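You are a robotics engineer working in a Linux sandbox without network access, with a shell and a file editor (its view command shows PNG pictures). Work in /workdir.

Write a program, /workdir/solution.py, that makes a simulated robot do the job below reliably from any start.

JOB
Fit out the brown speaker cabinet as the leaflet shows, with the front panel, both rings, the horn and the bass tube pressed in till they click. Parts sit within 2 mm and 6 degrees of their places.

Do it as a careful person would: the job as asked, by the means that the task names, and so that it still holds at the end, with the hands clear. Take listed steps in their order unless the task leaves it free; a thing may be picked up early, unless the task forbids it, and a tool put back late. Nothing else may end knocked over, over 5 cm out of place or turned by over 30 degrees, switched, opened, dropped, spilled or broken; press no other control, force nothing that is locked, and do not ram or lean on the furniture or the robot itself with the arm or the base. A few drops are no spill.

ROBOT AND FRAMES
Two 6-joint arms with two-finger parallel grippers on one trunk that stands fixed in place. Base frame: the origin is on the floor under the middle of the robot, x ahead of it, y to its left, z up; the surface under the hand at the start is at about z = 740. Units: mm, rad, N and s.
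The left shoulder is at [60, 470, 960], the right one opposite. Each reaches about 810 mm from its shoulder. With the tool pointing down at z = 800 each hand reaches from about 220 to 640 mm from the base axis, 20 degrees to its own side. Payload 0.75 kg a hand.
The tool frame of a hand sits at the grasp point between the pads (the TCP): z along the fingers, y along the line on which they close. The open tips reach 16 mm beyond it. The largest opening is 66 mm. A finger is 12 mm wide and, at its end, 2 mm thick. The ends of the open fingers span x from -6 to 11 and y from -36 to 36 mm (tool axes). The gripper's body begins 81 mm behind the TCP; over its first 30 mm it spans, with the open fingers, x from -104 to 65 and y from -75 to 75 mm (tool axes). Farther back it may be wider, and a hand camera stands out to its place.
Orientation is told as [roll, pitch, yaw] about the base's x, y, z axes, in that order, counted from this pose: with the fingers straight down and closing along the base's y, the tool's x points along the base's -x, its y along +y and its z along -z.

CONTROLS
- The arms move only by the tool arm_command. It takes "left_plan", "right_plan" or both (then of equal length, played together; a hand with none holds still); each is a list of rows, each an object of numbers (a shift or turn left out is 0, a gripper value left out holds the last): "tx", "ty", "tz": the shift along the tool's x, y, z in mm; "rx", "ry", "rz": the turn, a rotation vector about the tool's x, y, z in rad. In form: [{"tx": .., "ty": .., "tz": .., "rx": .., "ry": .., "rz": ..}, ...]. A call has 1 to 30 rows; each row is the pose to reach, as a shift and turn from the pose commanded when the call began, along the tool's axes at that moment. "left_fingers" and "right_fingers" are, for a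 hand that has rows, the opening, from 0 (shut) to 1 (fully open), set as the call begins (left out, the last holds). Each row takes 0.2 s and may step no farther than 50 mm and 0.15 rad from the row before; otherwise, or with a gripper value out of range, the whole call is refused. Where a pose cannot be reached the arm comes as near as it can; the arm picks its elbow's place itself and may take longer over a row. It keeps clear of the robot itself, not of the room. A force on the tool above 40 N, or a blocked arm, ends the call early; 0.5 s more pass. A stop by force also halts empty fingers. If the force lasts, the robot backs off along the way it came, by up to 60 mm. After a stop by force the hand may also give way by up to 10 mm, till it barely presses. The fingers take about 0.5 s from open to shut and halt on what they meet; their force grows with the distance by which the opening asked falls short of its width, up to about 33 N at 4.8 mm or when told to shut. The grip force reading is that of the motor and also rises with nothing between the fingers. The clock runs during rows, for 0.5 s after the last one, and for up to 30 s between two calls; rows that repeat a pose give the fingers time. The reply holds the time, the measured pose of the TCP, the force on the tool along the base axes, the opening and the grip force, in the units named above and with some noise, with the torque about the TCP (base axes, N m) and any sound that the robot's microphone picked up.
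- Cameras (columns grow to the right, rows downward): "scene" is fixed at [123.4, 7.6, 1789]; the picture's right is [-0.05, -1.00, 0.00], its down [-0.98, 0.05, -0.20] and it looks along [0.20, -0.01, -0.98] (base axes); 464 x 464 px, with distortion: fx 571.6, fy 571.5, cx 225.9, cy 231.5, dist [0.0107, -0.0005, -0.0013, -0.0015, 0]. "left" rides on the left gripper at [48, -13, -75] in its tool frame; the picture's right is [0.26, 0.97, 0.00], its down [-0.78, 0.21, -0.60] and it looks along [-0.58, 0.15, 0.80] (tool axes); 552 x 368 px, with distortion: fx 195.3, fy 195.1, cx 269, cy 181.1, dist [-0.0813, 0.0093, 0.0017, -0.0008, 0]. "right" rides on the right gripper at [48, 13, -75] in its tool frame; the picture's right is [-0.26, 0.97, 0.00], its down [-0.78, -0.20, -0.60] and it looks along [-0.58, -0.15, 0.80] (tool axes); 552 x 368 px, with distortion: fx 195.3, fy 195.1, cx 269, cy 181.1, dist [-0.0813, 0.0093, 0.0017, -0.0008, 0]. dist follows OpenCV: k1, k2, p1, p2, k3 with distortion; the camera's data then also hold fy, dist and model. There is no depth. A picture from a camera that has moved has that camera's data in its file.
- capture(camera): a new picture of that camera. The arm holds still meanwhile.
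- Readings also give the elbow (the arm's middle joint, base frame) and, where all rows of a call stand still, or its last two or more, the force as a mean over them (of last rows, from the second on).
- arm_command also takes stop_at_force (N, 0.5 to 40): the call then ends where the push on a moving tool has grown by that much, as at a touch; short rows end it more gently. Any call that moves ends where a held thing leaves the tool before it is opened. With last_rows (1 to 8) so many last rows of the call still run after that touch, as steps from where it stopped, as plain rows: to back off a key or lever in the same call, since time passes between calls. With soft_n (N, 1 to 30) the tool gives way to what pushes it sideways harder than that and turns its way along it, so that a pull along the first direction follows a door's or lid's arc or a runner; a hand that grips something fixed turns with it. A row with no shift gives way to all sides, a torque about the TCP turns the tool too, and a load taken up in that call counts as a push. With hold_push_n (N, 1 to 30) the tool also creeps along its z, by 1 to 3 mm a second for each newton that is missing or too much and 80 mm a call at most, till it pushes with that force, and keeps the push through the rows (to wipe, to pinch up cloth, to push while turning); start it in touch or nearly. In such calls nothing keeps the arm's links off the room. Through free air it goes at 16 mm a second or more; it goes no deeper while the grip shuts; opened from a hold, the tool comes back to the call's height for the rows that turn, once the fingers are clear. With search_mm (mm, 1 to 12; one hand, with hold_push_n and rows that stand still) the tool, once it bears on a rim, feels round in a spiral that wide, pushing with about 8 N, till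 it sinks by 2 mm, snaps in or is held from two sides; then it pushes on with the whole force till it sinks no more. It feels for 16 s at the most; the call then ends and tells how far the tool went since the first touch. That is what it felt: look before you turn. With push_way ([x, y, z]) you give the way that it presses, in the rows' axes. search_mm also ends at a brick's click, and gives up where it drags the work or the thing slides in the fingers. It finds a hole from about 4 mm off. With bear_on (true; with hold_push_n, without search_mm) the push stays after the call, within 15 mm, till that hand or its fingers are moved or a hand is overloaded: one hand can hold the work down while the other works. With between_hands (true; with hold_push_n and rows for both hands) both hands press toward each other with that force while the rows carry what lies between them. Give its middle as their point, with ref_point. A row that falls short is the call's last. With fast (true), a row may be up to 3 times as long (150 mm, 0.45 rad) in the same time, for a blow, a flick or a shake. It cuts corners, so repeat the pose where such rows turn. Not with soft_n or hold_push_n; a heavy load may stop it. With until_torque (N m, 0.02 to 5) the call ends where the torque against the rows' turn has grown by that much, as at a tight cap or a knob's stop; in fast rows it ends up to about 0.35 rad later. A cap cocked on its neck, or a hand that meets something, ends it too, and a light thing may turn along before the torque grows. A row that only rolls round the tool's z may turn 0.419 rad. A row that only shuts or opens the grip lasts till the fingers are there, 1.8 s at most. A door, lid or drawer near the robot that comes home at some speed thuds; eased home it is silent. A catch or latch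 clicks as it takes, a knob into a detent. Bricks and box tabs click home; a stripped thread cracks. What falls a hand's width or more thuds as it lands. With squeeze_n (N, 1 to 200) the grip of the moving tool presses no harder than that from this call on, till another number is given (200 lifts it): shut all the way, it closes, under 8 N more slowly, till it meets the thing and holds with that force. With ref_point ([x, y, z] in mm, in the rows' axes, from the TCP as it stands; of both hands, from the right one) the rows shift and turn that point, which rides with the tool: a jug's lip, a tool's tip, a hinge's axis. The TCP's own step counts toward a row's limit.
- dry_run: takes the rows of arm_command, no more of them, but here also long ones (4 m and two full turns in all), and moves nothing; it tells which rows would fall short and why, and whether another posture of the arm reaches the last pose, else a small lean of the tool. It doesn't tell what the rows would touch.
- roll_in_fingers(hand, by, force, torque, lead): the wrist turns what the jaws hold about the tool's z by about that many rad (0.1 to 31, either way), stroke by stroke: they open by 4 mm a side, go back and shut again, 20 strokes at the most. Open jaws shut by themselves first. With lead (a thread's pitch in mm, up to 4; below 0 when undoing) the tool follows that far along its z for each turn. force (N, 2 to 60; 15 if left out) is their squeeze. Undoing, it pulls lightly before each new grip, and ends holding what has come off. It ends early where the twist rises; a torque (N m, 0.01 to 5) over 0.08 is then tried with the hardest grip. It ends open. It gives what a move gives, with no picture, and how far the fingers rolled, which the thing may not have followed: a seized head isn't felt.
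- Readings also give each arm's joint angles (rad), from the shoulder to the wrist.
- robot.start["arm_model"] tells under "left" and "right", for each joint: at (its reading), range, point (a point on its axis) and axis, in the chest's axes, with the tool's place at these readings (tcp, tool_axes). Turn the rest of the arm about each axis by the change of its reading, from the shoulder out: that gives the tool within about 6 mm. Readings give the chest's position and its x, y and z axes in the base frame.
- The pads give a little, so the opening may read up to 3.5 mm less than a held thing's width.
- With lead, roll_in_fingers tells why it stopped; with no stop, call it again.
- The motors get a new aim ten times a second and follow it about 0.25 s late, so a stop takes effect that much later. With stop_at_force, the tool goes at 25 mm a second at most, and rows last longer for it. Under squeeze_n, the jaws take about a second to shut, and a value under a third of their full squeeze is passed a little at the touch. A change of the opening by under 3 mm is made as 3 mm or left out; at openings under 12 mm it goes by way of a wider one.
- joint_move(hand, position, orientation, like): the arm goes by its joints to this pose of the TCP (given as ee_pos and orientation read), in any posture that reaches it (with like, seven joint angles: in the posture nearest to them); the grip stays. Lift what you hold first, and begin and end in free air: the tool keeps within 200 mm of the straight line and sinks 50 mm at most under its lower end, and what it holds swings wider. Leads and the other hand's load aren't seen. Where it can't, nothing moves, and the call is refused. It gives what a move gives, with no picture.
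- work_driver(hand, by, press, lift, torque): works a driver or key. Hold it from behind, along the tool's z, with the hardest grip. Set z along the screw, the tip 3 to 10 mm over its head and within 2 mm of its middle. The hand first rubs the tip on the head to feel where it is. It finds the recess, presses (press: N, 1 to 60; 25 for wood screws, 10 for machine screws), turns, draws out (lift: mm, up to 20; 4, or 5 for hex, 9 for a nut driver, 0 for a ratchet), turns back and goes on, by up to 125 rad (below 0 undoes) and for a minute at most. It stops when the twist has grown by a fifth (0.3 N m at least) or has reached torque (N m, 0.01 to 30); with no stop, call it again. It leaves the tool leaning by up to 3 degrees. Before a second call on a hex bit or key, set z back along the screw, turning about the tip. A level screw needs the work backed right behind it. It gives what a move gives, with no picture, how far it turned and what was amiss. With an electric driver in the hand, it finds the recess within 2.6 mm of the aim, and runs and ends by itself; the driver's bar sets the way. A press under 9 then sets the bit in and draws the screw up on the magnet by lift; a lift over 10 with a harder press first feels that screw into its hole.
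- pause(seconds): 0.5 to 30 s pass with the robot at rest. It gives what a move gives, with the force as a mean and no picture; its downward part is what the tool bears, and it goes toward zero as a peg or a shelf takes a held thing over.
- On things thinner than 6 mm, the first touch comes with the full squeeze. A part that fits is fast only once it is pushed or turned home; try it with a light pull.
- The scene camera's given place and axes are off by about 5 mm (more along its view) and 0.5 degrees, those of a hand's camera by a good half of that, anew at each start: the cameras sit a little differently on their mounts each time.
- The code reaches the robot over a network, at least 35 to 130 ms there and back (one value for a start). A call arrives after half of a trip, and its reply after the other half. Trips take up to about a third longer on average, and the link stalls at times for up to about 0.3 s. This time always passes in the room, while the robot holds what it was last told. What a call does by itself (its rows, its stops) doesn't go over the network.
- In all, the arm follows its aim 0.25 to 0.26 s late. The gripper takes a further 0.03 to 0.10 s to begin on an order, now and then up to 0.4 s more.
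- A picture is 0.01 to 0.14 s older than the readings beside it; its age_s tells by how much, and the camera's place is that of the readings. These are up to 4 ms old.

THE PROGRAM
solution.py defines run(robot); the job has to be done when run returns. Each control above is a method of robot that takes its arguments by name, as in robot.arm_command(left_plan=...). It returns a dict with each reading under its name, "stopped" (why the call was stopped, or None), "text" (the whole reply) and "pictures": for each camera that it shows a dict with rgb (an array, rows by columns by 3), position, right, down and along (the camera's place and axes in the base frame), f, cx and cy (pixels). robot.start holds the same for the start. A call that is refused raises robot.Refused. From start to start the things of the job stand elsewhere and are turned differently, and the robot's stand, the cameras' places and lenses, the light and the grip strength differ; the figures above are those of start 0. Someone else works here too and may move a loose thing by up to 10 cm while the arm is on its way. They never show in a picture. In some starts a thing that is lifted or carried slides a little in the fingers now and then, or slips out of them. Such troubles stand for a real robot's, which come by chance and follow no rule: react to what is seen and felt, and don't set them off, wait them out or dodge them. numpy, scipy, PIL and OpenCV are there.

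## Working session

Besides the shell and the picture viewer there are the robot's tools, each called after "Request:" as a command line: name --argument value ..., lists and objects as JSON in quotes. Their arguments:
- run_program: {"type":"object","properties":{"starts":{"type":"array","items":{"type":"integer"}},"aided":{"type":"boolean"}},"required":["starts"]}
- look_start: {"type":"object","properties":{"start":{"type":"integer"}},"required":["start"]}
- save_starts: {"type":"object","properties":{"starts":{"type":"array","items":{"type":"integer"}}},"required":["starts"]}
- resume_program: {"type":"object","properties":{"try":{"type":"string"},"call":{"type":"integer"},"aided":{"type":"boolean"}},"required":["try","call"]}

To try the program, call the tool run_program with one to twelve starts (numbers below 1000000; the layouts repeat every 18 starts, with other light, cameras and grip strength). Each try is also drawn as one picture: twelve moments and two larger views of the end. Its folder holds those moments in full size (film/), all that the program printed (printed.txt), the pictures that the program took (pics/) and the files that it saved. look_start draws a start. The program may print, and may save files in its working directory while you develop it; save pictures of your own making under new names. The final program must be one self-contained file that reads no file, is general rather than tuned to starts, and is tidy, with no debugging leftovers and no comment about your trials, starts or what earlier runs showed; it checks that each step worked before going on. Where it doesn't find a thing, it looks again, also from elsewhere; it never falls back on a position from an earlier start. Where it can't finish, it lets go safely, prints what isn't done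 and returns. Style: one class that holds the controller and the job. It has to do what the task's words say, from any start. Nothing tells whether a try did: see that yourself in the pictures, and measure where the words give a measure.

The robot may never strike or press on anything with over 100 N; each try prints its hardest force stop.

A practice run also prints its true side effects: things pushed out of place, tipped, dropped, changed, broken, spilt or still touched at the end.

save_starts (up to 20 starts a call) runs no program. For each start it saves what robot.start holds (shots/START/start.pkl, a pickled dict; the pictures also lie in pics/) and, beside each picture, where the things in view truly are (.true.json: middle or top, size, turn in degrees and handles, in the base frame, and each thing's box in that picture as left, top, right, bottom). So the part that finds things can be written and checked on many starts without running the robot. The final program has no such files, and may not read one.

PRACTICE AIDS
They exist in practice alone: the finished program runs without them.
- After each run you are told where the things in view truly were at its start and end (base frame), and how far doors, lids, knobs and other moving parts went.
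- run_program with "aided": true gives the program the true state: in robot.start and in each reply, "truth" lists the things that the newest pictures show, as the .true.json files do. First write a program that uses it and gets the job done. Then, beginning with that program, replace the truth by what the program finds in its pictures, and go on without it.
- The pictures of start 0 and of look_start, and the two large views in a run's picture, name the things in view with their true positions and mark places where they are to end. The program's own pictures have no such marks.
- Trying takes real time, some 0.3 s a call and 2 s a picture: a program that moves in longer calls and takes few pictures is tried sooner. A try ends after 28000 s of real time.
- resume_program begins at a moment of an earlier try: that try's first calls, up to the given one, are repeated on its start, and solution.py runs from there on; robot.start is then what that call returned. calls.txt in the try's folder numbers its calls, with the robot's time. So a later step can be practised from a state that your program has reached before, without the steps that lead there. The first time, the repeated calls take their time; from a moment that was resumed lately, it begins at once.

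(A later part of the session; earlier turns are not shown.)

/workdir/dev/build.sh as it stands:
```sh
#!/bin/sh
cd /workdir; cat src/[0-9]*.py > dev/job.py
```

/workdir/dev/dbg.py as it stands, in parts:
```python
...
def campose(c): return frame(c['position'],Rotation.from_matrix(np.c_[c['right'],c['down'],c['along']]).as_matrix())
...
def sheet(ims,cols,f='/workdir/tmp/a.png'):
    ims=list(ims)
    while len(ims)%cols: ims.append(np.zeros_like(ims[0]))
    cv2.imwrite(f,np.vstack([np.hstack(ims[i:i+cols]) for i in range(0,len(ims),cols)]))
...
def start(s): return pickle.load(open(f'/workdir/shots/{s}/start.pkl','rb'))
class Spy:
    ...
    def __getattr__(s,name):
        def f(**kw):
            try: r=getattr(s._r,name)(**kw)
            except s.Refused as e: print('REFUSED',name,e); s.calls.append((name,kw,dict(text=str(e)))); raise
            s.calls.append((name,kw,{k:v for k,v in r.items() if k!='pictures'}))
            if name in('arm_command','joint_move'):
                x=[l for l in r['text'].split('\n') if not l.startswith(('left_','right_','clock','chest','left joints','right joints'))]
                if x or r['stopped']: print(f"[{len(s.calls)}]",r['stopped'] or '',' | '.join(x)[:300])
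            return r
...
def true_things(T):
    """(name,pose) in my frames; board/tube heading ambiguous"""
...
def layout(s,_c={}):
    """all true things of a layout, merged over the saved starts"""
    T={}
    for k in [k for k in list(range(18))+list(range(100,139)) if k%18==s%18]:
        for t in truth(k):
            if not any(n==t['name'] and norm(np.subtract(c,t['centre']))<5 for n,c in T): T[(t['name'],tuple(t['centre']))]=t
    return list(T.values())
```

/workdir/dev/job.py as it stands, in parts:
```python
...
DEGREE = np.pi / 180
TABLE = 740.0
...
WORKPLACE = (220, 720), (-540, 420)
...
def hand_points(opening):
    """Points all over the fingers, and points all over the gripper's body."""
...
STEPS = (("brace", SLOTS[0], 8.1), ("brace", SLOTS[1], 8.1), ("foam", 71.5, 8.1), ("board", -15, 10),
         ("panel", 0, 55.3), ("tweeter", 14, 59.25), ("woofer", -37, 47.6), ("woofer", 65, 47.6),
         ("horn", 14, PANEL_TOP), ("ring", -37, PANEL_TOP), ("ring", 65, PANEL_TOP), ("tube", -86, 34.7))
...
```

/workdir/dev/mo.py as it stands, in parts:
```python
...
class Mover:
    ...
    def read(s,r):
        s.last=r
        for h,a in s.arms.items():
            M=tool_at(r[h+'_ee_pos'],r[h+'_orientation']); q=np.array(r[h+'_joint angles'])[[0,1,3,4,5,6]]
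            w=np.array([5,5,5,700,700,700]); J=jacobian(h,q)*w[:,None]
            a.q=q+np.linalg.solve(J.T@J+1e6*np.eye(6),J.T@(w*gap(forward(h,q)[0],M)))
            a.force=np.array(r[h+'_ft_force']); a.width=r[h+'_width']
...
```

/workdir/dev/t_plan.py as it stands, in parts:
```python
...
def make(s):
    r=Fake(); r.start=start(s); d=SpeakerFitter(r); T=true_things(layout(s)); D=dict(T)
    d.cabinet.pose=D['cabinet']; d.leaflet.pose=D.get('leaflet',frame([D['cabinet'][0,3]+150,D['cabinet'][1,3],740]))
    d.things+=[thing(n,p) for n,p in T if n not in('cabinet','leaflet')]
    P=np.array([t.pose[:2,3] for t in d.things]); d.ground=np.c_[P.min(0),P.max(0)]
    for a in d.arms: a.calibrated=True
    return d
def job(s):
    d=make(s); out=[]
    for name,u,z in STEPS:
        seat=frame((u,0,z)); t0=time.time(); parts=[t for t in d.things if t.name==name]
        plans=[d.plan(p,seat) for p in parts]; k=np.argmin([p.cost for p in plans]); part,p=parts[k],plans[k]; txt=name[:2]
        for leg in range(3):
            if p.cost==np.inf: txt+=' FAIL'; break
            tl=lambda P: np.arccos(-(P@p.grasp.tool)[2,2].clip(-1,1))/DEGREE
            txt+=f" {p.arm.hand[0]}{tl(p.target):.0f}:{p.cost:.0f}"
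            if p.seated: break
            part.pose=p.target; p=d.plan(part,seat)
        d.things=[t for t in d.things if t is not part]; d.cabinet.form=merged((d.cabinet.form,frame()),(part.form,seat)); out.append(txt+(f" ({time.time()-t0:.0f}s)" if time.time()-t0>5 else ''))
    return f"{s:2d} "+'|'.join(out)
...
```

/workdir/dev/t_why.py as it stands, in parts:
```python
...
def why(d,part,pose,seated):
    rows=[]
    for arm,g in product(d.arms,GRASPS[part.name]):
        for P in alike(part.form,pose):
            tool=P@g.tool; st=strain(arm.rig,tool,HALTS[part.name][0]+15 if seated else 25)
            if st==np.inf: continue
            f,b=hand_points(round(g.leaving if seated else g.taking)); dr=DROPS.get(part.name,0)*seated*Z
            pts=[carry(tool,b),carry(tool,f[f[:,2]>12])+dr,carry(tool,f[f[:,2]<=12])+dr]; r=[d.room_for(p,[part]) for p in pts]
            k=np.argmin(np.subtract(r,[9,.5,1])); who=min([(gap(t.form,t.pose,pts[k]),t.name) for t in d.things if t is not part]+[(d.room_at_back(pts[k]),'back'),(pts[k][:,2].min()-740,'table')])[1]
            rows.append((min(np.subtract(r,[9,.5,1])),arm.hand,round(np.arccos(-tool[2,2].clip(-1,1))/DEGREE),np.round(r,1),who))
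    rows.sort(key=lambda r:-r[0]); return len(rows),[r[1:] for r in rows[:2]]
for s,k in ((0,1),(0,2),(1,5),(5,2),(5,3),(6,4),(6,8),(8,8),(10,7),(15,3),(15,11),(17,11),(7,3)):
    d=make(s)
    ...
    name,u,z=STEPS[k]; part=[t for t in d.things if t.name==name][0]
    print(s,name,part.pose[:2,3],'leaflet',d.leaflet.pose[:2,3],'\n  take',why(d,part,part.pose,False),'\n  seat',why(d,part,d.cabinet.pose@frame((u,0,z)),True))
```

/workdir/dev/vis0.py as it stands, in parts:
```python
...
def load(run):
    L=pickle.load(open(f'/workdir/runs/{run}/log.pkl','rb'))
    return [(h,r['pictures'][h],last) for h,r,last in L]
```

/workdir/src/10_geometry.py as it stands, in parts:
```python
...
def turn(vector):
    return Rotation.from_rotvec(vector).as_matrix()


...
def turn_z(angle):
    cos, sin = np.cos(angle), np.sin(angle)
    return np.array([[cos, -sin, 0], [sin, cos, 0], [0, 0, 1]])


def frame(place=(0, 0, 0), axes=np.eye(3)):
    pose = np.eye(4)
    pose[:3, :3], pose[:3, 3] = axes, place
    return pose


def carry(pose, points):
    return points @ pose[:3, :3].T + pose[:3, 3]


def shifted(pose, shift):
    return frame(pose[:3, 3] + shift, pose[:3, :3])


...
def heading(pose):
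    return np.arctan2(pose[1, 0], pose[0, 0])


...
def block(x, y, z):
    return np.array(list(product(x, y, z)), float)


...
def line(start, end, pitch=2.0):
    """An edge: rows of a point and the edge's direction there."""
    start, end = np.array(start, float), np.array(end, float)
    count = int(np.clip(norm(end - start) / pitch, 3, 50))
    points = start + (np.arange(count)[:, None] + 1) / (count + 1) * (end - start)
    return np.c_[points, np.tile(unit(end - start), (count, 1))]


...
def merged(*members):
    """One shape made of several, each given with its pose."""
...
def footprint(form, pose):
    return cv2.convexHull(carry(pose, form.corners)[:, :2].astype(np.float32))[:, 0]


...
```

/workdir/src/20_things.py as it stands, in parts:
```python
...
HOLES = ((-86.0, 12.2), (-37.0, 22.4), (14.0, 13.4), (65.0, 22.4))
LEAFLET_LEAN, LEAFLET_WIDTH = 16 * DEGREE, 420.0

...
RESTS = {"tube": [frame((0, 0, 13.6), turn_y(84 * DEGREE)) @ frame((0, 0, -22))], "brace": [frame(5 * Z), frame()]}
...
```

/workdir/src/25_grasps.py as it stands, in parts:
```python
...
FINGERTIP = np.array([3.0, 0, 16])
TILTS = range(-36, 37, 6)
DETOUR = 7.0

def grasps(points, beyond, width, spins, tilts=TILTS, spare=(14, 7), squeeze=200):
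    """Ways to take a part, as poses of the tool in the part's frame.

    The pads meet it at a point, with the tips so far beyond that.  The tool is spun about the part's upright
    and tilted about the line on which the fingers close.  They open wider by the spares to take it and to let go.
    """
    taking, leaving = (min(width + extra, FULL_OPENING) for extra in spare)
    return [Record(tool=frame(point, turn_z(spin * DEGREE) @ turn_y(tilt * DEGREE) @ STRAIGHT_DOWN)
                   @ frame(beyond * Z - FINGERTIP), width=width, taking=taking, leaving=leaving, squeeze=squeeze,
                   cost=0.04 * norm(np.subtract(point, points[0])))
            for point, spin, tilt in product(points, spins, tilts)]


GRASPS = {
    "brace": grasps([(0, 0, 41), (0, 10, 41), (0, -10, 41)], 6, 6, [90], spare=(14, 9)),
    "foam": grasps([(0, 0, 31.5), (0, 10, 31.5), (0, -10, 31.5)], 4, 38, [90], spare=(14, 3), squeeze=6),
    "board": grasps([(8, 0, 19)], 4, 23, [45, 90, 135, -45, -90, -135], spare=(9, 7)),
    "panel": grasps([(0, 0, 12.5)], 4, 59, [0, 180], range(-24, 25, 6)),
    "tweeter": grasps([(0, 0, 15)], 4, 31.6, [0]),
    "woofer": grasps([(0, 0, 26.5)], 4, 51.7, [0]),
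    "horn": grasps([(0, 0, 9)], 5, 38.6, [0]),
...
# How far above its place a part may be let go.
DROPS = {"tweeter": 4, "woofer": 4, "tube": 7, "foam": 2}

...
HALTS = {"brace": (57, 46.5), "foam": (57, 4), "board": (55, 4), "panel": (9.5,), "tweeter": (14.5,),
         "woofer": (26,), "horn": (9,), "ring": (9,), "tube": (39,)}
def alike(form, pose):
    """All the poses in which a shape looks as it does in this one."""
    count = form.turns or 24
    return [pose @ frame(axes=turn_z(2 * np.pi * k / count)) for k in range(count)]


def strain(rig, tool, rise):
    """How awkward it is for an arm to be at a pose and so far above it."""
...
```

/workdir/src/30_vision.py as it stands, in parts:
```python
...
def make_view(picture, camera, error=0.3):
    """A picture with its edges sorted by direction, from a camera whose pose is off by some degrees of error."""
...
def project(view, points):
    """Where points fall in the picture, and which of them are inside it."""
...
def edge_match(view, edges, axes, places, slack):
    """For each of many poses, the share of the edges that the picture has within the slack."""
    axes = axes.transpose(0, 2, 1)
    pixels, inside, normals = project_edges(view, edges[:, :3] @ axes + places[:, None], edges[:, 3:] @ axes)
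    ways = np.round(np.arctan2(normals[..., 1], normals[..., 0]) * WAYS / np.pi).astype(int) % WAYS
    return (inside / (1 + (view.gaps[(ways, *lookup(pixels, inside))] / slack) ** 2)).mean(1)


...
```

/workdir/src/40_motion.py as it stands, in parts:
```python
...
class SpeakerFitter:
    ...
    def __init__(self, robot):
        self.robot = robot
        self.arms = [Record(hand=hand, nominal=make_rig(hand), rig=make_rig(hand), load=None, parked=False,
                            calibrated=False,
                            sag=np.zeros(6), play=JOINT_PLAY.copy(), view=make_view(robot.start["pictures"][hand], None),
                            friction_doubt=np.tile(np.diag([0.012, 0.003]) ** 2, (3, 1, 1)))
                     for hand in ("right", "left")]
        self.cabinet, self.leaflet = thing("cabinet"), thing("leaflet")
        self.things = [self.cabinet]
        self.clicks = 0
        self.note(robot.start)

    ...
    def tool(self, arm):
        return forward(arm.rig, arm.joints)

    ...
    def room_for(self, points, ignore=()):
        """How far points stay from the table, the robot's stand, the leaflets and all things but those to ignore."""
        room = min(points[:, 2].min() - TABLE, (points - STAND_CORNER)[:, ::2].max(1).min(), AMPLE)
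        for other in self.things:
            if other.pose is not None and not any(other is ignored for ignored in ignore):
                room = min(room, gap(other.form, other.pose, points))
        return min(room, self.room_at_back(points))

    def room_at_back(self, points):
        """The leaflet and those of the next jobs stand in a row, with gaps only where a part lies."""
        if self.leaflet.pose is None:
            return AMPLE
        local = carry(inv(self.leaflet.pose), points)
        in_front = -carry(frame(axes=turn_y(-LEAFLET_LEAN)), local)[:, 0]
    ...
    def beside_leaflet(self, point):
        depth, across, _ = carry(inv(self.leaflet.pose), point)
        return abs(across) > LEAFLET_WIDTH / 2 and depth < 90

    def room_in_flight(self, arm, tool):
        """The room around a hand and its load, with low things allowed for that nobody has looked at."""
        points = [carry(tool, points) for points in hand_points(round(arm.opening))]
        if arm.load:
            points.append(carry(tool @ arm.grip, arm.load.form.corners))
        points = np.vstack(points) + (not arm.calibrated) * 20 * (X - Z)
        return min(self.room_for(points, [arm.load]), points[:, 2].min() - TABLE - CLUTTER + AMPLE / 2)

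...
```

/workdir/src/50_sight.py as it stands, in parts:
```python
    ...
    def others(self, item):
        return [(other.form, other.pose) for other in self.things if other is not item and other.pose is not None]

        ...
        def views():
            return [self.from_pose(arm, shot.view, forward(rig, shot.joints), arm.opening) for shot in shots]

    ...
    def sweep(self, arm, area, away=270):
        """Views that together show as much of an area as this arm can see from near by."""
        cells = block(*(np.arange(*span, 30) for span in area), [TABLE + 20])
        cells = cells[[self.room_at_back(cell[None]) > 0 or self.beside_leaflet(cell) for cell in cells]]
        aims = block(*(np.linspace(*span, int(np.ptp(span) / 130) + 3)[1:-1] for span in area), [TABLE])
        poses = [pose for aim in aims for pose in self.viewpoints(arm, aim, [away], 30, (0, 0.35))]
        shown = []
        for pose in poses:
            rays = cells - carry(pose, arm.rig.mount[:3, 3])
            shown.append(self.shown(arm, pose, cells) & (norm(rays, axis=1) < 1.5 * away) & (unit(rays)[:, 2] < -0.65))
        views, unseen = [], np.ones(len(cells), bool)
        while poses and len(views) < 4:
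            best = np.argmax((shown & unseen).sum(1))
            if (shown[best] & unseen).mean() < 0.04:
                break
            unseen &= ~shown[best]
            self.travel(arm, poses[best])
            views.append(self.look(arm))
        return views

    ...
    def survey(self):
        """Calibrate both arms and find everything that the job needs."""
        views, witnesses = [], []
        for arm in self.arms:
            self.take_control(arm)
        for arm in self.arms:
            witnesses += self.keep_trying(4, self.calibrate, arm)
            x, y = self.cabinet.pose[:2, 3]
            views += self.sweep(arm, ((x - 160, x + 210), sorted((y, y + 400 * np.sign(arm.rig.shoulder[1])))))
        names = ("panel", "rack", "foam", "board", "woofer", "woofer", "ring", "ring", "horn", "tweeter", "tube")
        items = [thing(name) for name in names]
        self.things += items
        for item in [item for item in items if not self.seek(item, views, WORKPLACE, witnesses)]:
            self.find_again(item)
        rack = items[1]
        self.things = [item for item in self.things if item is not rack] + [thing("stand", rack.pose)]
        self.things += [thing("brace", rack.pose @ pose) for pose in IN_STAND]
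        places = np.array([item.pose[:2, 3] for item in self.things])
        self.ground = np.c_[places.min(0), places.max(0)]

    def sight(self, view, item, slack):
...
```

```bash
cd /workdir/dev; python - <<'E'
from dbg import *
for s in range(18):
    T=layout(s); D=dict(true_things(T)); c=D['cabinet'][:2,3]
    L=[(t['name'],t['centre'][:2],t['size'][0],t['yaw']) for t in T if 'leaflet' in t['name']]
    P=np.array([p[:2,3] for n,p in true_things(T) if n!='leaflet'])
    tray=[t['centre'][:2] for t in T if 'scrap' in t['name']]; hs=[t['centre'][:2] for t in T if 'heat' in t['name']]
    print(s,c,L,'parts y',P[:,1].min(),P[:,1].max(),'tray',tray,'sink',hs)
print(start(0)['arm_model']['right'])
E
```

```text
0 [386.   9.] [('speaker leaflet', [620.0, 26.0], 420.0, -93.0)] parts y -343.0 309.0 tray [] sink [[375.0, 395.0]]
1 [ 404. -158.] [('speaker leaflet', [604.0, -49.0], 420.0, -90.0)] parts y -409.0 110.0 tray [[445.0, -500.0]] sink [[375.0, 245.0]]
2 [401. -48.] [('speaker leaflet', [622.0, -64.0], 420.0, -93.0)] parts y -343.0 290.35423151767236 tray [[445.0, -400.0]] sink [[375.0, 345.0]]
3 [427.  -9.] [('speaker leaflet', [631.0, 30.0], 420.0, -90.0)] parts y -265.0 267.0 tray [[445.0, -350.0]] sink [[375.0, 395.0]]
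4 [ 408. -143.] [('speaker leaflet', [631.0, -120.0], 420.0, -90.0)] parts y -419.0 155.0 tray [[445.0, -500.0]] sink [[375.0, 245.0]]
5 [520. -61.] [('speaker leaflet', [732.0, -8.0], 420.0, -90.0)] parts y -297.0 258.52887012242513 tray [[545.0, -400.0]] sink [[475.0, 345.0]]
6 [ 495. -159.] [] parts y -367.0 205.879481698102 tray [[545.0, -500.0]] sink [[475.0, 245.0]]
7 [457. -40.] [('speaker leaflet', [673.0, 33.0], 420.0, -87.0)] parts y -303.0 219.0 tray [[495.0, -400.0]] sink [[425.0, 345.0]]
8 [ 438. -157.] [('speaker leaflet', [665.0, -122.0], 420.0, -89.0)] parts y -433.0 225.0 tray [[495.0, -500.0]] sink [[425.0, 245.0]]
9 [ 471. -146.] [] parts y -401.0 181.0 tray [[495.0, -500.0]] sink [[425.0, 245.0]]
10 [421. -96.] [('speaker leaflet', [631.0, -70.0], 420.0, -90.0)] parts y -360.0 283.948186972193 tray [] sink [[375.0, 295.0]]
11 [ 438. -215.] [('speaker leaflet', [674.0, -79.0], 420.0, -90.0)] parts y -466.0 141.15050337115318 tray [] sink [[425.0, 195.0]]
12 [ 481. -108.] [('speaker leaflet', [723.0, -79.0], 420.0, -93.0)] parts y -357.0 191.0 tray [[545.0, -450.0]] sink [[475.0, 295.0]]
13 [455. -50.] [('speaker leaflet', [651.0, -91.0], 420.0, -90.0)] parts y -293.0 223.0 tray [] sink [[425.0, 345.0]]
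14 [409. -88.] [('speaker leaflet', [636.0, -109.0], 420.0, -90.0)] parts y -369.0 237.61010897148006 tray [] sink [[375.0, 295.0]]
15 [ 392. -105.] [('speaker leaflet', [616.0, -99.0], 420.0, -86.0)] parts y -380.0 192.4832234662762 tray [[445.0, -450.0]] sink [[375.0, 295.0]]
16 [479. -50.] [] parts y -336.0 266.0 tray [] sink [[425.0, 345.0]]
17 [378. -92.] [] parts y -332.0 230.66514788636567 tray [[445.0, -450.0]] sink [[375.0, 295.0]]
{'at': [0.95138, 0.49934, 0.0, 1.17286, 0.00122, 1.49261, 0.943], 'range': [[-3.05433, 3.05433], [-1.81514, 1.22173], [0.0, 0.0], [0.03491, 3.10669], [-3.05433, 3.05433], [-1.8326, 2.19911], [-3.05433, 3.05433]], 'point': [[60.0, -470.0, -48.1], [60.0, -470.0, 0.0], [60.0, -470.0, 0.0], [173.8, -310.5, 234.9], [289.3, -148.5, 214.6], [347.1, -67.5, 204.5], [345.5, -69.4, 99.8]], 'axis': [[0.0, 0.0, 1.0], [-0.8142, 0.5806, 0.0], [0.0, 0.0, 0.0], [-0.8142, 0.5806, 0.0], [0.5777, 0.81, -0.1011], [-0.8141, 0.5807, 0.0012], [-0.0144, -0.0182, -0.9997]], 'slides': [False, False, False, False, False, False, False], 'tcp': [344.2, -71.1, 4.8], 'tool_axes': [[-0.9999, -0.0074, 0.0138], [-0.0076, 0.9998, -0.018], [-0.0136, -0.0181, -0.9997]]}
```

```bash
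cd /workdir/dev; cat > t_show.py <<'E'
from dbg import *
ims=[]
for s,pic in [(k,[x for x in pickle.load(open(f'/workdir/runs/017_start{k}/log.pkl','rb'))['shots'] if x['hand']=='scene'][0]['pic']) for k in(22,24,25,26)]+[(k,None) for k in(3,12,13,15,118,100)]:
    pic=pic or start(s)['pictures']['scene']; v=make_view(pic,campose(pic))
    ys=np.arange(650,-800,-1.8); xs=np.arange(800,330,-1.8); P=np.stack(np.broadcast_arrays(xs[:,None],ys[None],740.),-1); px,ins=project(v,P)
    im=cv2.remap(np.ascontiguousarray(pic['rgb'][:,:,::-1]),px.astype(np.float32),None,cv2.INTER_LINEAR)
    for y in range(-700,700,100): c=int((650-y)/1.8); cv2.line(im,(c,0),(c,8),(0,0,255)); cv2.putText(im,str(y),(c-12,20),0,.35,(0,0,255))
    for x in range(400,800,100): r=int((800-x)/1.8); cv2.line(im,(0,r),(8,r),(0,0,255)); cv2.putText(im,str(x),(10,r+4),0,.35,(0,0,255))
    cv2.putText(im,f'{s} (layout {s%18})',(10,250),0,.5,(0,255,255)); ims.append(im)
sheet(ims,2)
E
python t_show.py && echo ok
```

```text
ok
```

View /workdir/tmp/a.png

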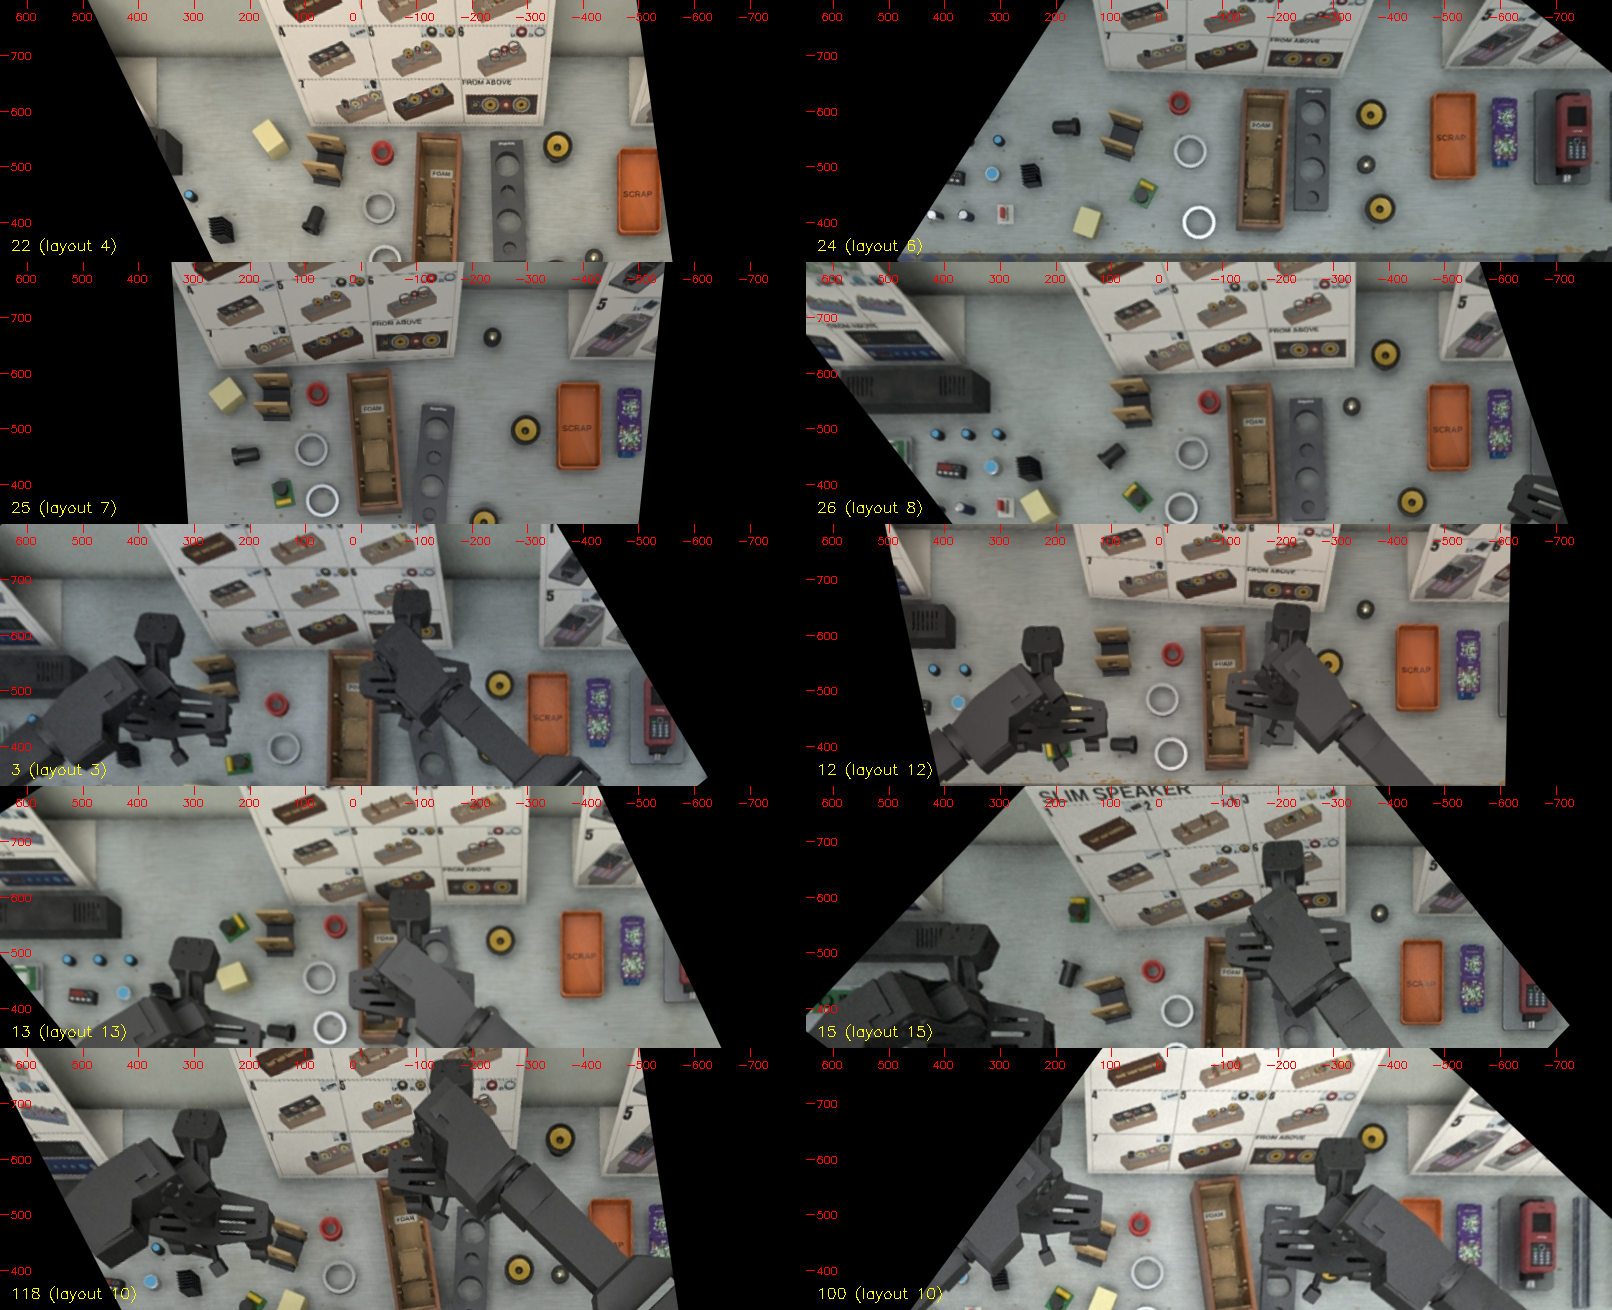

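```bash
cd /workdir; python - <<'E'
s=open('src/25_grasps.py').read()
s=s.replace("TILTS = range(-36, 37, 6)","TILTS = range(-48, 49, 6)")
s=s.replace("spare=(14, 7), squeeze=200):","spare=(14, 7), squeeze=200, cost=0):").replace("cost=0.04 * norm(","cost=cost + 0.04 * norm(")
s=s.replace('''[(0, 0, 31.5), (0, 10, 31.5), (0, -10, 31.5)], 4, 38, [90], spare=(14, 3), squeeze=6),''','''[(0, 0, 32), (0, 10, 32), (0, -10, 32)], 4, 38, [90], spare=(14, 3), squeeze=6)
    + grasps([(0, 0, 32)], 4, 48, [0], spare=(14, 3), squeeze=6),''')
s=s.replace("[45, 90, 135, -45, -90, -135], spare=(9, 7))","range(0, 360, 30), spare=(9, 7))")
s=s.replace('''range(-24, 25, 6)),
''','''range(-24, 25, 6))
    + grasps([(-7, 0, 12)], 4, 18, [90, -90], range(-18, 19, 6), spare=(9, 7), cost=3),
''')
s=s.replace('''DROPS = {"tweeter": 4, "woofer": 4, "tube": 7, "foam": 2}''','''DROPS = {"tweeter": (0, 2, 4), "woofer": (0, 2, 4), "tube": (3, 5, 7), "foam": (0, 2, 4, 7, 11, 15)}''')
open('src/25_grasps.py','w').write(s)
s=open('src/40_motion.py').read()
a=s.index('        for other in self.things:\n            if other.pose is not None:\n                depth'); b=s.index('    def room_in_flight')
s=s[:a]+'''        for other in self.things:
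            if other.pose is not None:
                depth, across, _ = carry(inv(self.leaflet.pose), other.pose[:3, 3])
                if depth > -60 and abs(across) > LEAFLET_WIDTH / 2:
                    aside = local[:, 1] * np.sign(across)
                    aside = np.minimum(aside - LEAFLET_WIDTH / 2, abs(across) + 55 - aside)
                    in_front = np.maximum(in_front, np.minimum(aside, LEAFLET_DEPTH - local[:, 0]))
        return in_front.min()

'''+s[b:]
open('src/40_motion.py','w').write(s)
s=open('src/20_things.py').read()
s=s.replace("LEAFLET_LEAN, LEAFLET_WIDTH = 16 * DEGREE, 420.0","LEAFLET_LEAN, LEAFLET_WIDTH, LEAFLET_DEPTH = 16 * DEGREE, 420.0, 120.0")
open('src/20_things.py','w').write(s)
s=open('src/50_sight.py').read()
s=s.replace('''        cells = cells[[self.room_at_back(cell[None]) > 0 or self.beside_leaflet(cell) for cell in cells]]
''','''        depth, across, _ = carry(inv(self.leaflet.pose), cells).T
        cells = cells[(depth < np.where(np.abs(across) > LEAFLET_WIDTH / 2, LEAFLET_DEPTH, 0)) & (cells[:, 0] > self.edge)]
''')
s=s.replace('''        places = np.array([item.pose[:2, 3] for item in self.things])
        self.ground = np.c_[places.min(0), places.max(0)]
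''','''        self.edge = table_edge(views + witnesses, min(item.pose[0, 3] for item in self.things))
''')
open('src/50_sight.py','w').write(s)
s=open('src/40_motion.py').read()
s=s.replace("        self.clicks = 0\n","        self.edge, self.clicks = WORKPLACE[0][0], 0\n")
open('src/40_motion.py','w').write(s)
s=open('src/30_vision.py').read()
s+='''def table_edge(views, nearest):
    """The x of the table's front edge between the arms, given that of the nearest thing on it."""
    xs, angles = block(np.arange(nearest - 150, nearest), np.arange(-4, 4.1, 0.5) * DEGREE, [0]).T[:2]
    lines = turn(angles[:, None] * Z), np.outer(xs, X) + TABLE * Z
    support = sum(edge_match(view, line((0, -250, 0), (0, 250, 0), 10), *lines, 1.2) for view in views)
    return xs[support > 0.8 * support.max()].max() if support.max() > 1.2 else nearest - 25


'''
open('src/30_vision.py','w').write(s)
E
cat > src/60_plan.py <<'E'
    # ------------------------------------------------------------ planning

    def crowding(self, tool, opening, part):
        """How tight it is for the hand at a pose."""
        fingers, body = hand_points(round(opening))
        if self.room_for(carry(tool, fingers[fingers[:, 2] > 12]), [part]) < 0.5:
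            return np.inf
        room = self.room_for(carry(tool, fingers[fingers[:, 2] <= 12]), [part])
        if room > 1:
            room = min(room, self.room_for(carry(tool, body), [part]) / 2 - 1)
        return 4 / min(room, 8) if room > 1 else np.inf

    def best_hold(self, arm, part, pose, grasp, opening, rise=25, drops=(0,)):
        """The cheapest way for an arm to have a part at a pose in this grasp, or a drop above that pose."""
        best = Record(arm=arm, grasp=grasp, cost=np.inf)
        poses = alike(part.form, pose)
        strains = [strain(arm.rig, turned @ grasp.tool, rise) + grasp.cost for turned in poses]
        for k, drop in product(np.argsort(strains), drops):
            cost = strains[k] + 0.4 * drop
            if cost + 0.5 < best.cost:
                cost += self.crowding(shifted(poses[k] @ grasp.tool, drop * Z), opening, part)
                if cost < best.cost:
                    best.cost, best.pose, best.drop = cost, poses[k], drop
        return best

    def best_take(self, arm, part, pose, grasp):
        return self.best_hold(arm, part, pose, grasp, grasp.taking)

    def best_put(self, arm, part, pose, grasp):
        return self.best_hold(arm, part, pose, grasp, grasp.leaving)

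    def best_seating(self, arm, part, pose, grasp):
        hold = self.best_hold(arm, part, pose, grasp, grasp.leaving, HALTS[part.name][0] + 15, DROPS.get(part.name, (0,)))
        hold.cost *= 1.5
        return hold

    def holds(self, best, part, pose):
        """All arms and grasps that serve at a pose, the cheapest first."""
        holds = [best(arm, part, pose, grasp) for arm, grasp in product(self.arms, GRASPS[part.name])]
        return sorted((hold for hold in holds if hold.cost < np.inf), key=lambda hold: hold.cost)

    def best_pair(self, holds, best, part, pose, limit=np.inf):
        """Of these holds, the one that is cheapest if it has to serve at a second pose too: the cost and both."""
        pair = np.inf, None, None
        for hold in holds:
            if hold.cost + 0.7 < min(pair[0], limit):
                second = best(hold.arm, part, pose, hold.grasp)
                if hold.cost + second.cost < pair[0]:
                    pair = hold.cost + second.cost, hold, second
        return pair

    def free_spots(self, part, arms):
        """Poses in which a part can rest on the table between the arms, with their costs, the likeliest first."""
        free, corner = np.ones((600, 400), np.uint8), np.array([0, -600])
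        free[:, :int(self.edge / 2) + 1] = 0
        for form, pose in [*self.others(part), (self.leaflet.form, self.leaflet.pose)]:
            cv2.fillConvexPoly(free, ((footprint(form, pose) - corner) / 2).round().astype(np.int32), 0)
        room = 2 * cv2.distanceTransform(free, cv2.DIST_L2, 3)
        rest = RESTS.get(part.name, [frame()])[-1]
        turns = part.form.turns if abs(rest[2, 2]) > 0.9 else 1
        middle = np.clip(self.cabinet.pose[1, 3], -100, 0)
        places = block(np.arange(self.edge, self.leaflet.pose[0, 3], 8), middle + np.arange(-200, 220, 8), [TABLE])
        far = np.maximum(np.max([norm(places - arm.rig.shoulder, axis=1) for arm in arms], 0), 600) / 50
        spots, chance = [], np.random.default_rng(0)
        for angle in np.arange(0, 360 / turns if turns else 1, 15) * DEGREE:
            pose = frame(axes=turn_z(angle)) @ rest
            rim = footprint(part.form, pose)
            rim = np.vstack([rim, (rim + np.roll(rim, 1, 0)) / 2, rim / 2])
            columns, rows = ((places[:, None, :2] + rim - corner) / 2).round().astype(int).T
            spare = room[rows.clip(0, 599), columns.clip(0, 399)].min(0)
            spots += [(15 / min(spare[k], 25), far[k] + chance.exponential(1.5), shifted(pose, places[k]))
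                      for k in np.nonzero(spare > 6)[0]]
        return [(cost, pose) for cost, _, pose in sorted(spots, key=lambda spot: spot[0] + spot[1])]

    def plan(self, part, seat):
        """The next carry for a part: to its seat, or to a spot from which an arm can bring it there."""
        takes = self.holds(self.best_take, part, part.pose)
        cost, take, put = self.best_pair(takes, self.best_seating, part, self.cabinet.pose @ seat)
        best = Record(cost=cost, take=take, put=put, seated=True)
        if takes and cost > takes[0].cost + DETOUR:
            seatings = self.holds(self.best_seating, part, self.cabinet.pose @ seat)
            spots = self.free_spots(part, (takes[0].arm, seatings[0].arm))[:600] if seatings else []
            for count, (cost, pose) in enumerate(spots):
                if count > 60 and best.cost < np.inf:
                    break
                cost += DETOUR - 3
                cost += self.best_pair(seatings, self.best_take, part, pose, best.cost - cost - takes[0].cost)[0]
                if cost + takes[0].cost < best.cost:
                    first, take, put = self.best_pair(takes, self.best_put, part, pose, best.cost - cost)
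                    if cost + first < best.cost:
                        best = Record(cost=cost + first, take=take, put=put, seated=False)
        return best

E
sh dev/build.sh; cd dev; python - <<'E'
s=open('t_plan.py').read()
s=s.replace("P=np.array([t.pose[:2,3] for t in d.things]); d.ground=np.c_[P.min(0),P.max(0)]","d.edge=[t['centre'][0] for t in layout(s) if 'heat' in t['name']][0]-145")
s=s.replace("frame([D['cabinet'][0,3]+150,D['cabinet'][1,3],740])","frame([*{6:(655,-90),9:(610,-110),16:(655,-50),17:(555,-90)}.get(s,(0,0)),740])")
s=s.replace("p.grasp.tool","p.take.grasp.tool").replace("p.arm.hand[0]}{tl(p.target):.0f}:{p.cost:.0f}\"","p.take.arm.hand[0]}{tl(p.take.pose):.0f}/{tl(p.put.pose):.0f}:{p.cost:.0f}\"+(f'd{p.put.drop}' if p.put.drop>3 else '')").replace("part.pose=p.target","part.pose=p.put.pose")
s=s.replace("{tl(p.take.pose):.0f}/{tl(p.put.pose):.0f}","{(str(round(tl(p.take.pose)))+'/' if name=='tube' else '')}{tl(p.put.pose):.0f}")
open('t_plan.py','w').write(s)
E
export OMP_NUM_THREADS=1; time python t_plan.py; python - <<'E'
from meas import *
for s in range(22,28):
    V=views(f'017_start{s}'); T=true_things(layout(s)); print(table_edge(V,min(p[0,3] for n,p in T)),[t['centre'][0] for t in layout(s) if 'heat' in t['name']][0]-145,end='; ')
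E
```

```text
 0 br l0:2|br l6:3|fo l12:9d7|bo l0:2|pa r6:3|tw r6:4|wo r0:3|wo r18:6d4|ho l6:2|ri l0:2|ri l12:3|tu l50/34:12d5
 1 br r24:5|br FAIL|fo l0:13 r0:7d4|bo l0:8 r0:2|pa r0:2|tw FAIL|wo r0:3|wo r0:3|ho r12:4|ri r0:2|ri r6:2|tu l15/0:19 l50/34:12d5
 2 br l6:2|br l24:6|fo l0:16 r12:9d7|bo l12:5|pa r6:3|tw r0:3|wo r0:3|wo r6:4|ho l18:4|ri l12:3|ri r12:3|tu l42/42:18d7
 3 br l6:2|br FAIL|fo l30:15d11|bo l6:4|pa r6:3|tw r6:5|wo r6:4|wo r18:6d4|ho l12:3|ri l6:2|ri l24:5|tu l42/42:12d5
 4 br l30:7|br r42:17 r0:2|fo l12:14 r0:7d4|bo r0:2|pa r0:2|tw r0:3|wo r0:3|wo r0:4|ho r18:5|ri r0:2|ri r0:3|tu l42/42:14d7
 5 br l30:7|br l18:13 r24:6|fo l6:30 r42:22d15|bo l6:12 r12:5|pa r12:5|tw r18:6d4|wo r6:4|wo r24:7d4|ho l42:10|ri r12:4|ri l6:12 r24:5|tu l44/42:12d5
 6 br l12:9 r6:2|br FAIL|fo l0:15 r12:9d7|bo l6:9 r0:3|pa r0:10|tw r0:3|wo r0:3|wo r6:4|ho FAIL|ri r0:2|ri r18:5|tu l15/15:19 r42/42:12d5
 7 br l18:3|br FAIL|fo l6:22 r30:15d11|bo l6:10 r6:3|pa r0:5|tw r24:8d4|wo r0:3|wo r18:6d4|ho l24:5|ri l18:4|ri r18:5|tu l50/34:11d5
 8 br l18:9 r0:2|br FAIL|fo l0:13 r0:7d4|bo l0:9 r6:3|pa r0:9|tw r0:3|wo r0:3|wo r24:9d4|ho r12:7|ri r0:2|ri r6:3|tu l44/42:15d5
 9 br l24:10 r0:2|br FAIL|fo l0:14 r0:8d4|bo r0:3|pa r0:2|tw r0:3|wo r0:3|wo r6:4|ho r24:6|ri r0:2|ri r12:3|tu l37/50:14d5
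10 br l24:4|br l6:8 r0:2|fo l0:14 r0:7d4|bo l6:9 r0:2|pa r0:3|tw r0:3|wo r0:3|wo FAIL|ho r24:7|ri r6:2|ri r12:3|tu l0/0:19 l42/42:13d7
11 br r24:5|br l12:9 r0:2|fo l6:13 r0:6d4|bo r0:3|pa r0:2|tw r18:6d4|wo r0:3|wo r0:3|ho r12:4|ri r0:2|ri r0:2|tu l0/0:18 r50/34:11d5
12 br l36:9|br l36:14 r12:3|fo l0:19 r18:12d11|bo l0:12 r12:6|pa r0:3|tw r18:6d4|wo r0:3|wo r12:5d4|ho l42:13|ri r0:3|ri r30:10|tu r34/50:13d5
13 br l18:3|br l12:10 r12:3|fo l0:20 r24:13d11|bo l6:10 r0:3|pa r6:3|tw r6:4|wo r0:3|wo r18:6d4|ho l30:6|ri l18:4|ri r12:6|tu l44/42:14d5
14 br l18:3|br r30:7|fo l0:14 r0:7d4|bo l0:9 r0:2|pa r6:5|tw r6:4|wo r0:3|wo r0:4|ho l30:6|ri r6:2|ri r0:3|tu l0/0:19 l50/34:12d5
15 br l18:4|br r30:8|fo l0:13 r0:7d4|bo l30:12 r6:3|pa r0:2|tw r18:6d4|wo r0:3|wo r0:3|ho r24:5|ri r0:2|ri r0:3|tu FAIL (8s)
16 br l18:4|br l6:12 r24:4|fo l6:26 r36:19d15|bo l6:10 r6:3|pa r6:3|tw r12:5d4|wo r0:4|wo r24:7d4|ho l30:6|ri r12:3|ri l6:11 r18:5|tu l34/50:13d5
17 br l18:3|br l30:6|fo l0:14 r0:7d4|bo l0:9 r6:3|pa r0:2|tw r0:3|wo r0:3|wo r0:5|ho l24:5|ri r0:2|ri r6:3|tu FAIL (8s)
244.0 230.0; 342.0 330.0; 343.0 330.0; 293.0 280.0; 293.0 280.0; 292.0 280.0; 
real	1m37.163s
user	3m2.019s
sys	0m0.269s
```

```bash
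cd /workdir/dev; python - <<'E'
s=open('t_why.py').read()
s=s.replace("dr=DROPS.get(part.name,0)*seated*Z","dr=DROPS.get(part.name,(0,))[-1]*seated*Z").replace("[9,.5,1]","[4,.5,1]")
s=s.replace("((0,1),(0,2),(1,5),(5,2),(5,3),(6,4),(6,8),(8,8),(10,7),(15,3),(15,11),(17,11),(7,3))","((1,1),(3,1),(6,1),(7,1),(8,1),(9,1),(1,5),(10,7),(6,8),(15,11),(17,11))")
s=s.replace(""",'\\n  seat',why(d,part,d.cabinet.pose@frame((u,0,z)),True))""",")")
s=s.replace("part.pose[:2,3],","part.pose[:2,3],round(heading(part.pose)/DEGREE),")
open('t_why.py','w').write(s)
E
python t_why.py
```

```text
1 brace [509.  40.] 0 leaflet [539.4 -49. ] 
  take (51, [('left', 12, array([-12. ,  23.3,  19.9]), 'back'), ('left', 12, array([-12.6,  23.2,  19.8]), 'back')])
3 brace [532. 236.] 8 leaflet [566.4  30. ] 
  take (81, [('left', 24, array([-1.5, 22.3, 25. ]), 'back'), ('left', 24, array([-1.6, 22.5, 25. ]), 'back')])
6 brace [570.  76.] -18 leaflet [655. -90.] 
  take (0, [])
7 brace [570. 137.] 0 leaflet [608.49  29.62] 
  take (41, [('left', 12, array([-11.9,  23.3,  20.4]), 'back'), ('left', 12, array([-12.4,  23.3,  19.9]), 'back')])
8 brace [565.  60.] 5 leaflet [ 600.41 -123.13] 
  take (26, [('left', 24, array([-8.4, 22.5, 23.1]), 'back'), ('left', 24, array([-8.9, 22.3, 23. ]), 'back')])
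9 brace [569.  47.] -11 leaflet [ 610. -110.] 
  take (0, [])
1 tweeter [ 582. -308.] -7 leaflet [539.4 -49. ] 
  take (262, [('right', 48, array([ 0.6,  7.5, -1.8]), 'table'), ('right', 48, array([13.8,  7.9, -2.6]), 'back')])
10 woofer [ 622. -360.] -156 leaflet [566.4 -70. ] 
  take (224, [('right', 48, array([12.1, 18. , -0.4]), 'back'), ('right', 48, array([12.5, 18. , -0.6]), 'back')])
6 horn [606. -17.] -2 leaflet [655. -90.] 
  take (7, [('right', 42, array([-2.3,  1.3,  4. ]), 'cabinet'), ('right', 42, array([-2.5,  1.3,  4. ]), 'cabinet')])
15 tube [436.44 192.48] -20 leaflet [ 551.56 -103.51] 
  take (24, [('left', 0, array([16.3, 10.5, 15.5]), 'table'), ('left', 15, array([25. ,  4.1,  8.3]), 'table')])
17 tube [413.59 230.67] -116 leaflet [555. -90.] 
  take (98, [('left', 0, array([25. , 10.5, 15.5]), 'table'), ('left', 0, array([25. , 10.5, 15.5]), 'table')])
```

```bash
cd /workdir; python - <<'E'
s=open('src/25_grasps.py').read()
s=s.replace("TILTS = range(-48, 49, 6)","TILTS = [0] + [sign * tilt for tilt in (6, 12, 18, 24, 29, 34, 38, 42, 45) for sign in (1, -1)]")
s=s.replace("spare=(14, 7), squeeze=200","spare=(9, 7), squeeze=200")
s=s.replace("6, 6, [90], spare=(14, 9)),","6, 6, [90], spare=(12, 9))\n    + grasps([(0, 0, 43)], 4, 58.4, [0], cost=2),")
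s=s.replace("spare=(14, 3), squeeze=6","spare=(10, 3), squeeze=6").replace(", spare=(9, 7))",")").replace("spare=(9, 7), cost=3","cost=3")
s=s.replace('DROPS = {','DROPS = {"brace": (0, 16, 18), ')
open('src/25_grasps.py','w').write(s)
s=open('src/40_motion.py').read()
s=s.replace("abs(across) + 55 - aside","abs(across) + other.form.radius + 42 - aside")
open('src/40_motion.py','w').write(s)
E
sh dev/build.sh; cd dev; python - <<'E'
from t_plan import *
d=make(17)
for name,u,z in STEPS[:11]:
    part=[t for t in d.things if t.name==name][0]; d.things=[t for t in d.things if t is not part]; d.cabinet.form=merged((d.cabinet.form,frame()),(part.form,frame((u,0,z))))
part=[t for t in d.things if t.name=='tube'][0]; seat=frame((-86,0,34.7))
takes=d.holds(d.best_take,part,part.pose); S=d.holds(d.best_seating,part,d.cabinet.pose@seat)
ang=lambda g: round(np.arccos(-g.tool[2,2])/DEGREE)*np.sign(g.tool[0,2])
print([(h.arm.hand,ang(h.grasp),round(h.cost,1)) for h in takes]); print([(h.arm.hand,ang(h.grasp),round(h.cost,1)) for h in S])
sp=d.free_spots(part,d.arms); print(len(sp),d.edge)
for c,p in sp[:8]: print(c,p[:2,3],heading(p),d.best_pair(S,d.best_take,part,p)[0],d.best_pair(takes,d.best_put,part,p)[0])
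E
```

```text
[('left', np.float64(84.0), np.float64(0.8)), ('left', np.float64(-84.0), np.float64(0.8)), ('left', np.float64(66.0), np.float64(1.1)), ('left', np.float64(-66.0), np.float64(1.3)), ('left', np.float64(58.0), np.float64(1.6)), ('left', np.float64(-58.0), np.float64(1.8)), ('left', np.float64(50.0), np.float64(2.2)), ('left', np.float64(-50.0), np.float64(2.4)), ('left', np.float64(42.0), np.float64(3.0)), ('left', np.float64(-42.0), np.float64(3.2)), ('left', np.float64(-34.0), np.float64(4.2))]
[('right', np.float64(0.0), np.float64(2.9)), ('right', np.float64(-34.0), np.float64(7.0)), ('right', np.float64(34.0), np.float64(7.3)), ('right', np.float64(42.0), np.float64(8.8))]
25133 230.0
0.6 [283.06  22.95] -1.0471975511965976 inf 1.7134225427872742
0.6 [315.88   4.  ] 3.141592653589793 inf 1.679326974665452
0.6 [286.    17.88] -1.5707963267948968 inf 1.6517755178601874
0.6 [296.34 -17.13] 1.3089969389957472 inf 1.6425245061955747
0.6 [344.95  -6.94] 2.6179938779914944 inf 1.6528000752445333
0.6 [283.06 -22.95] 1.0471975511965976 inf 1.6796782141746318
0.6 [264.87  30.34] 0.2617993877991494 inf 1.5884280300968587
0.6 [304.95   6.94] -2.617993877991494 inf 2.033263894598744
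```

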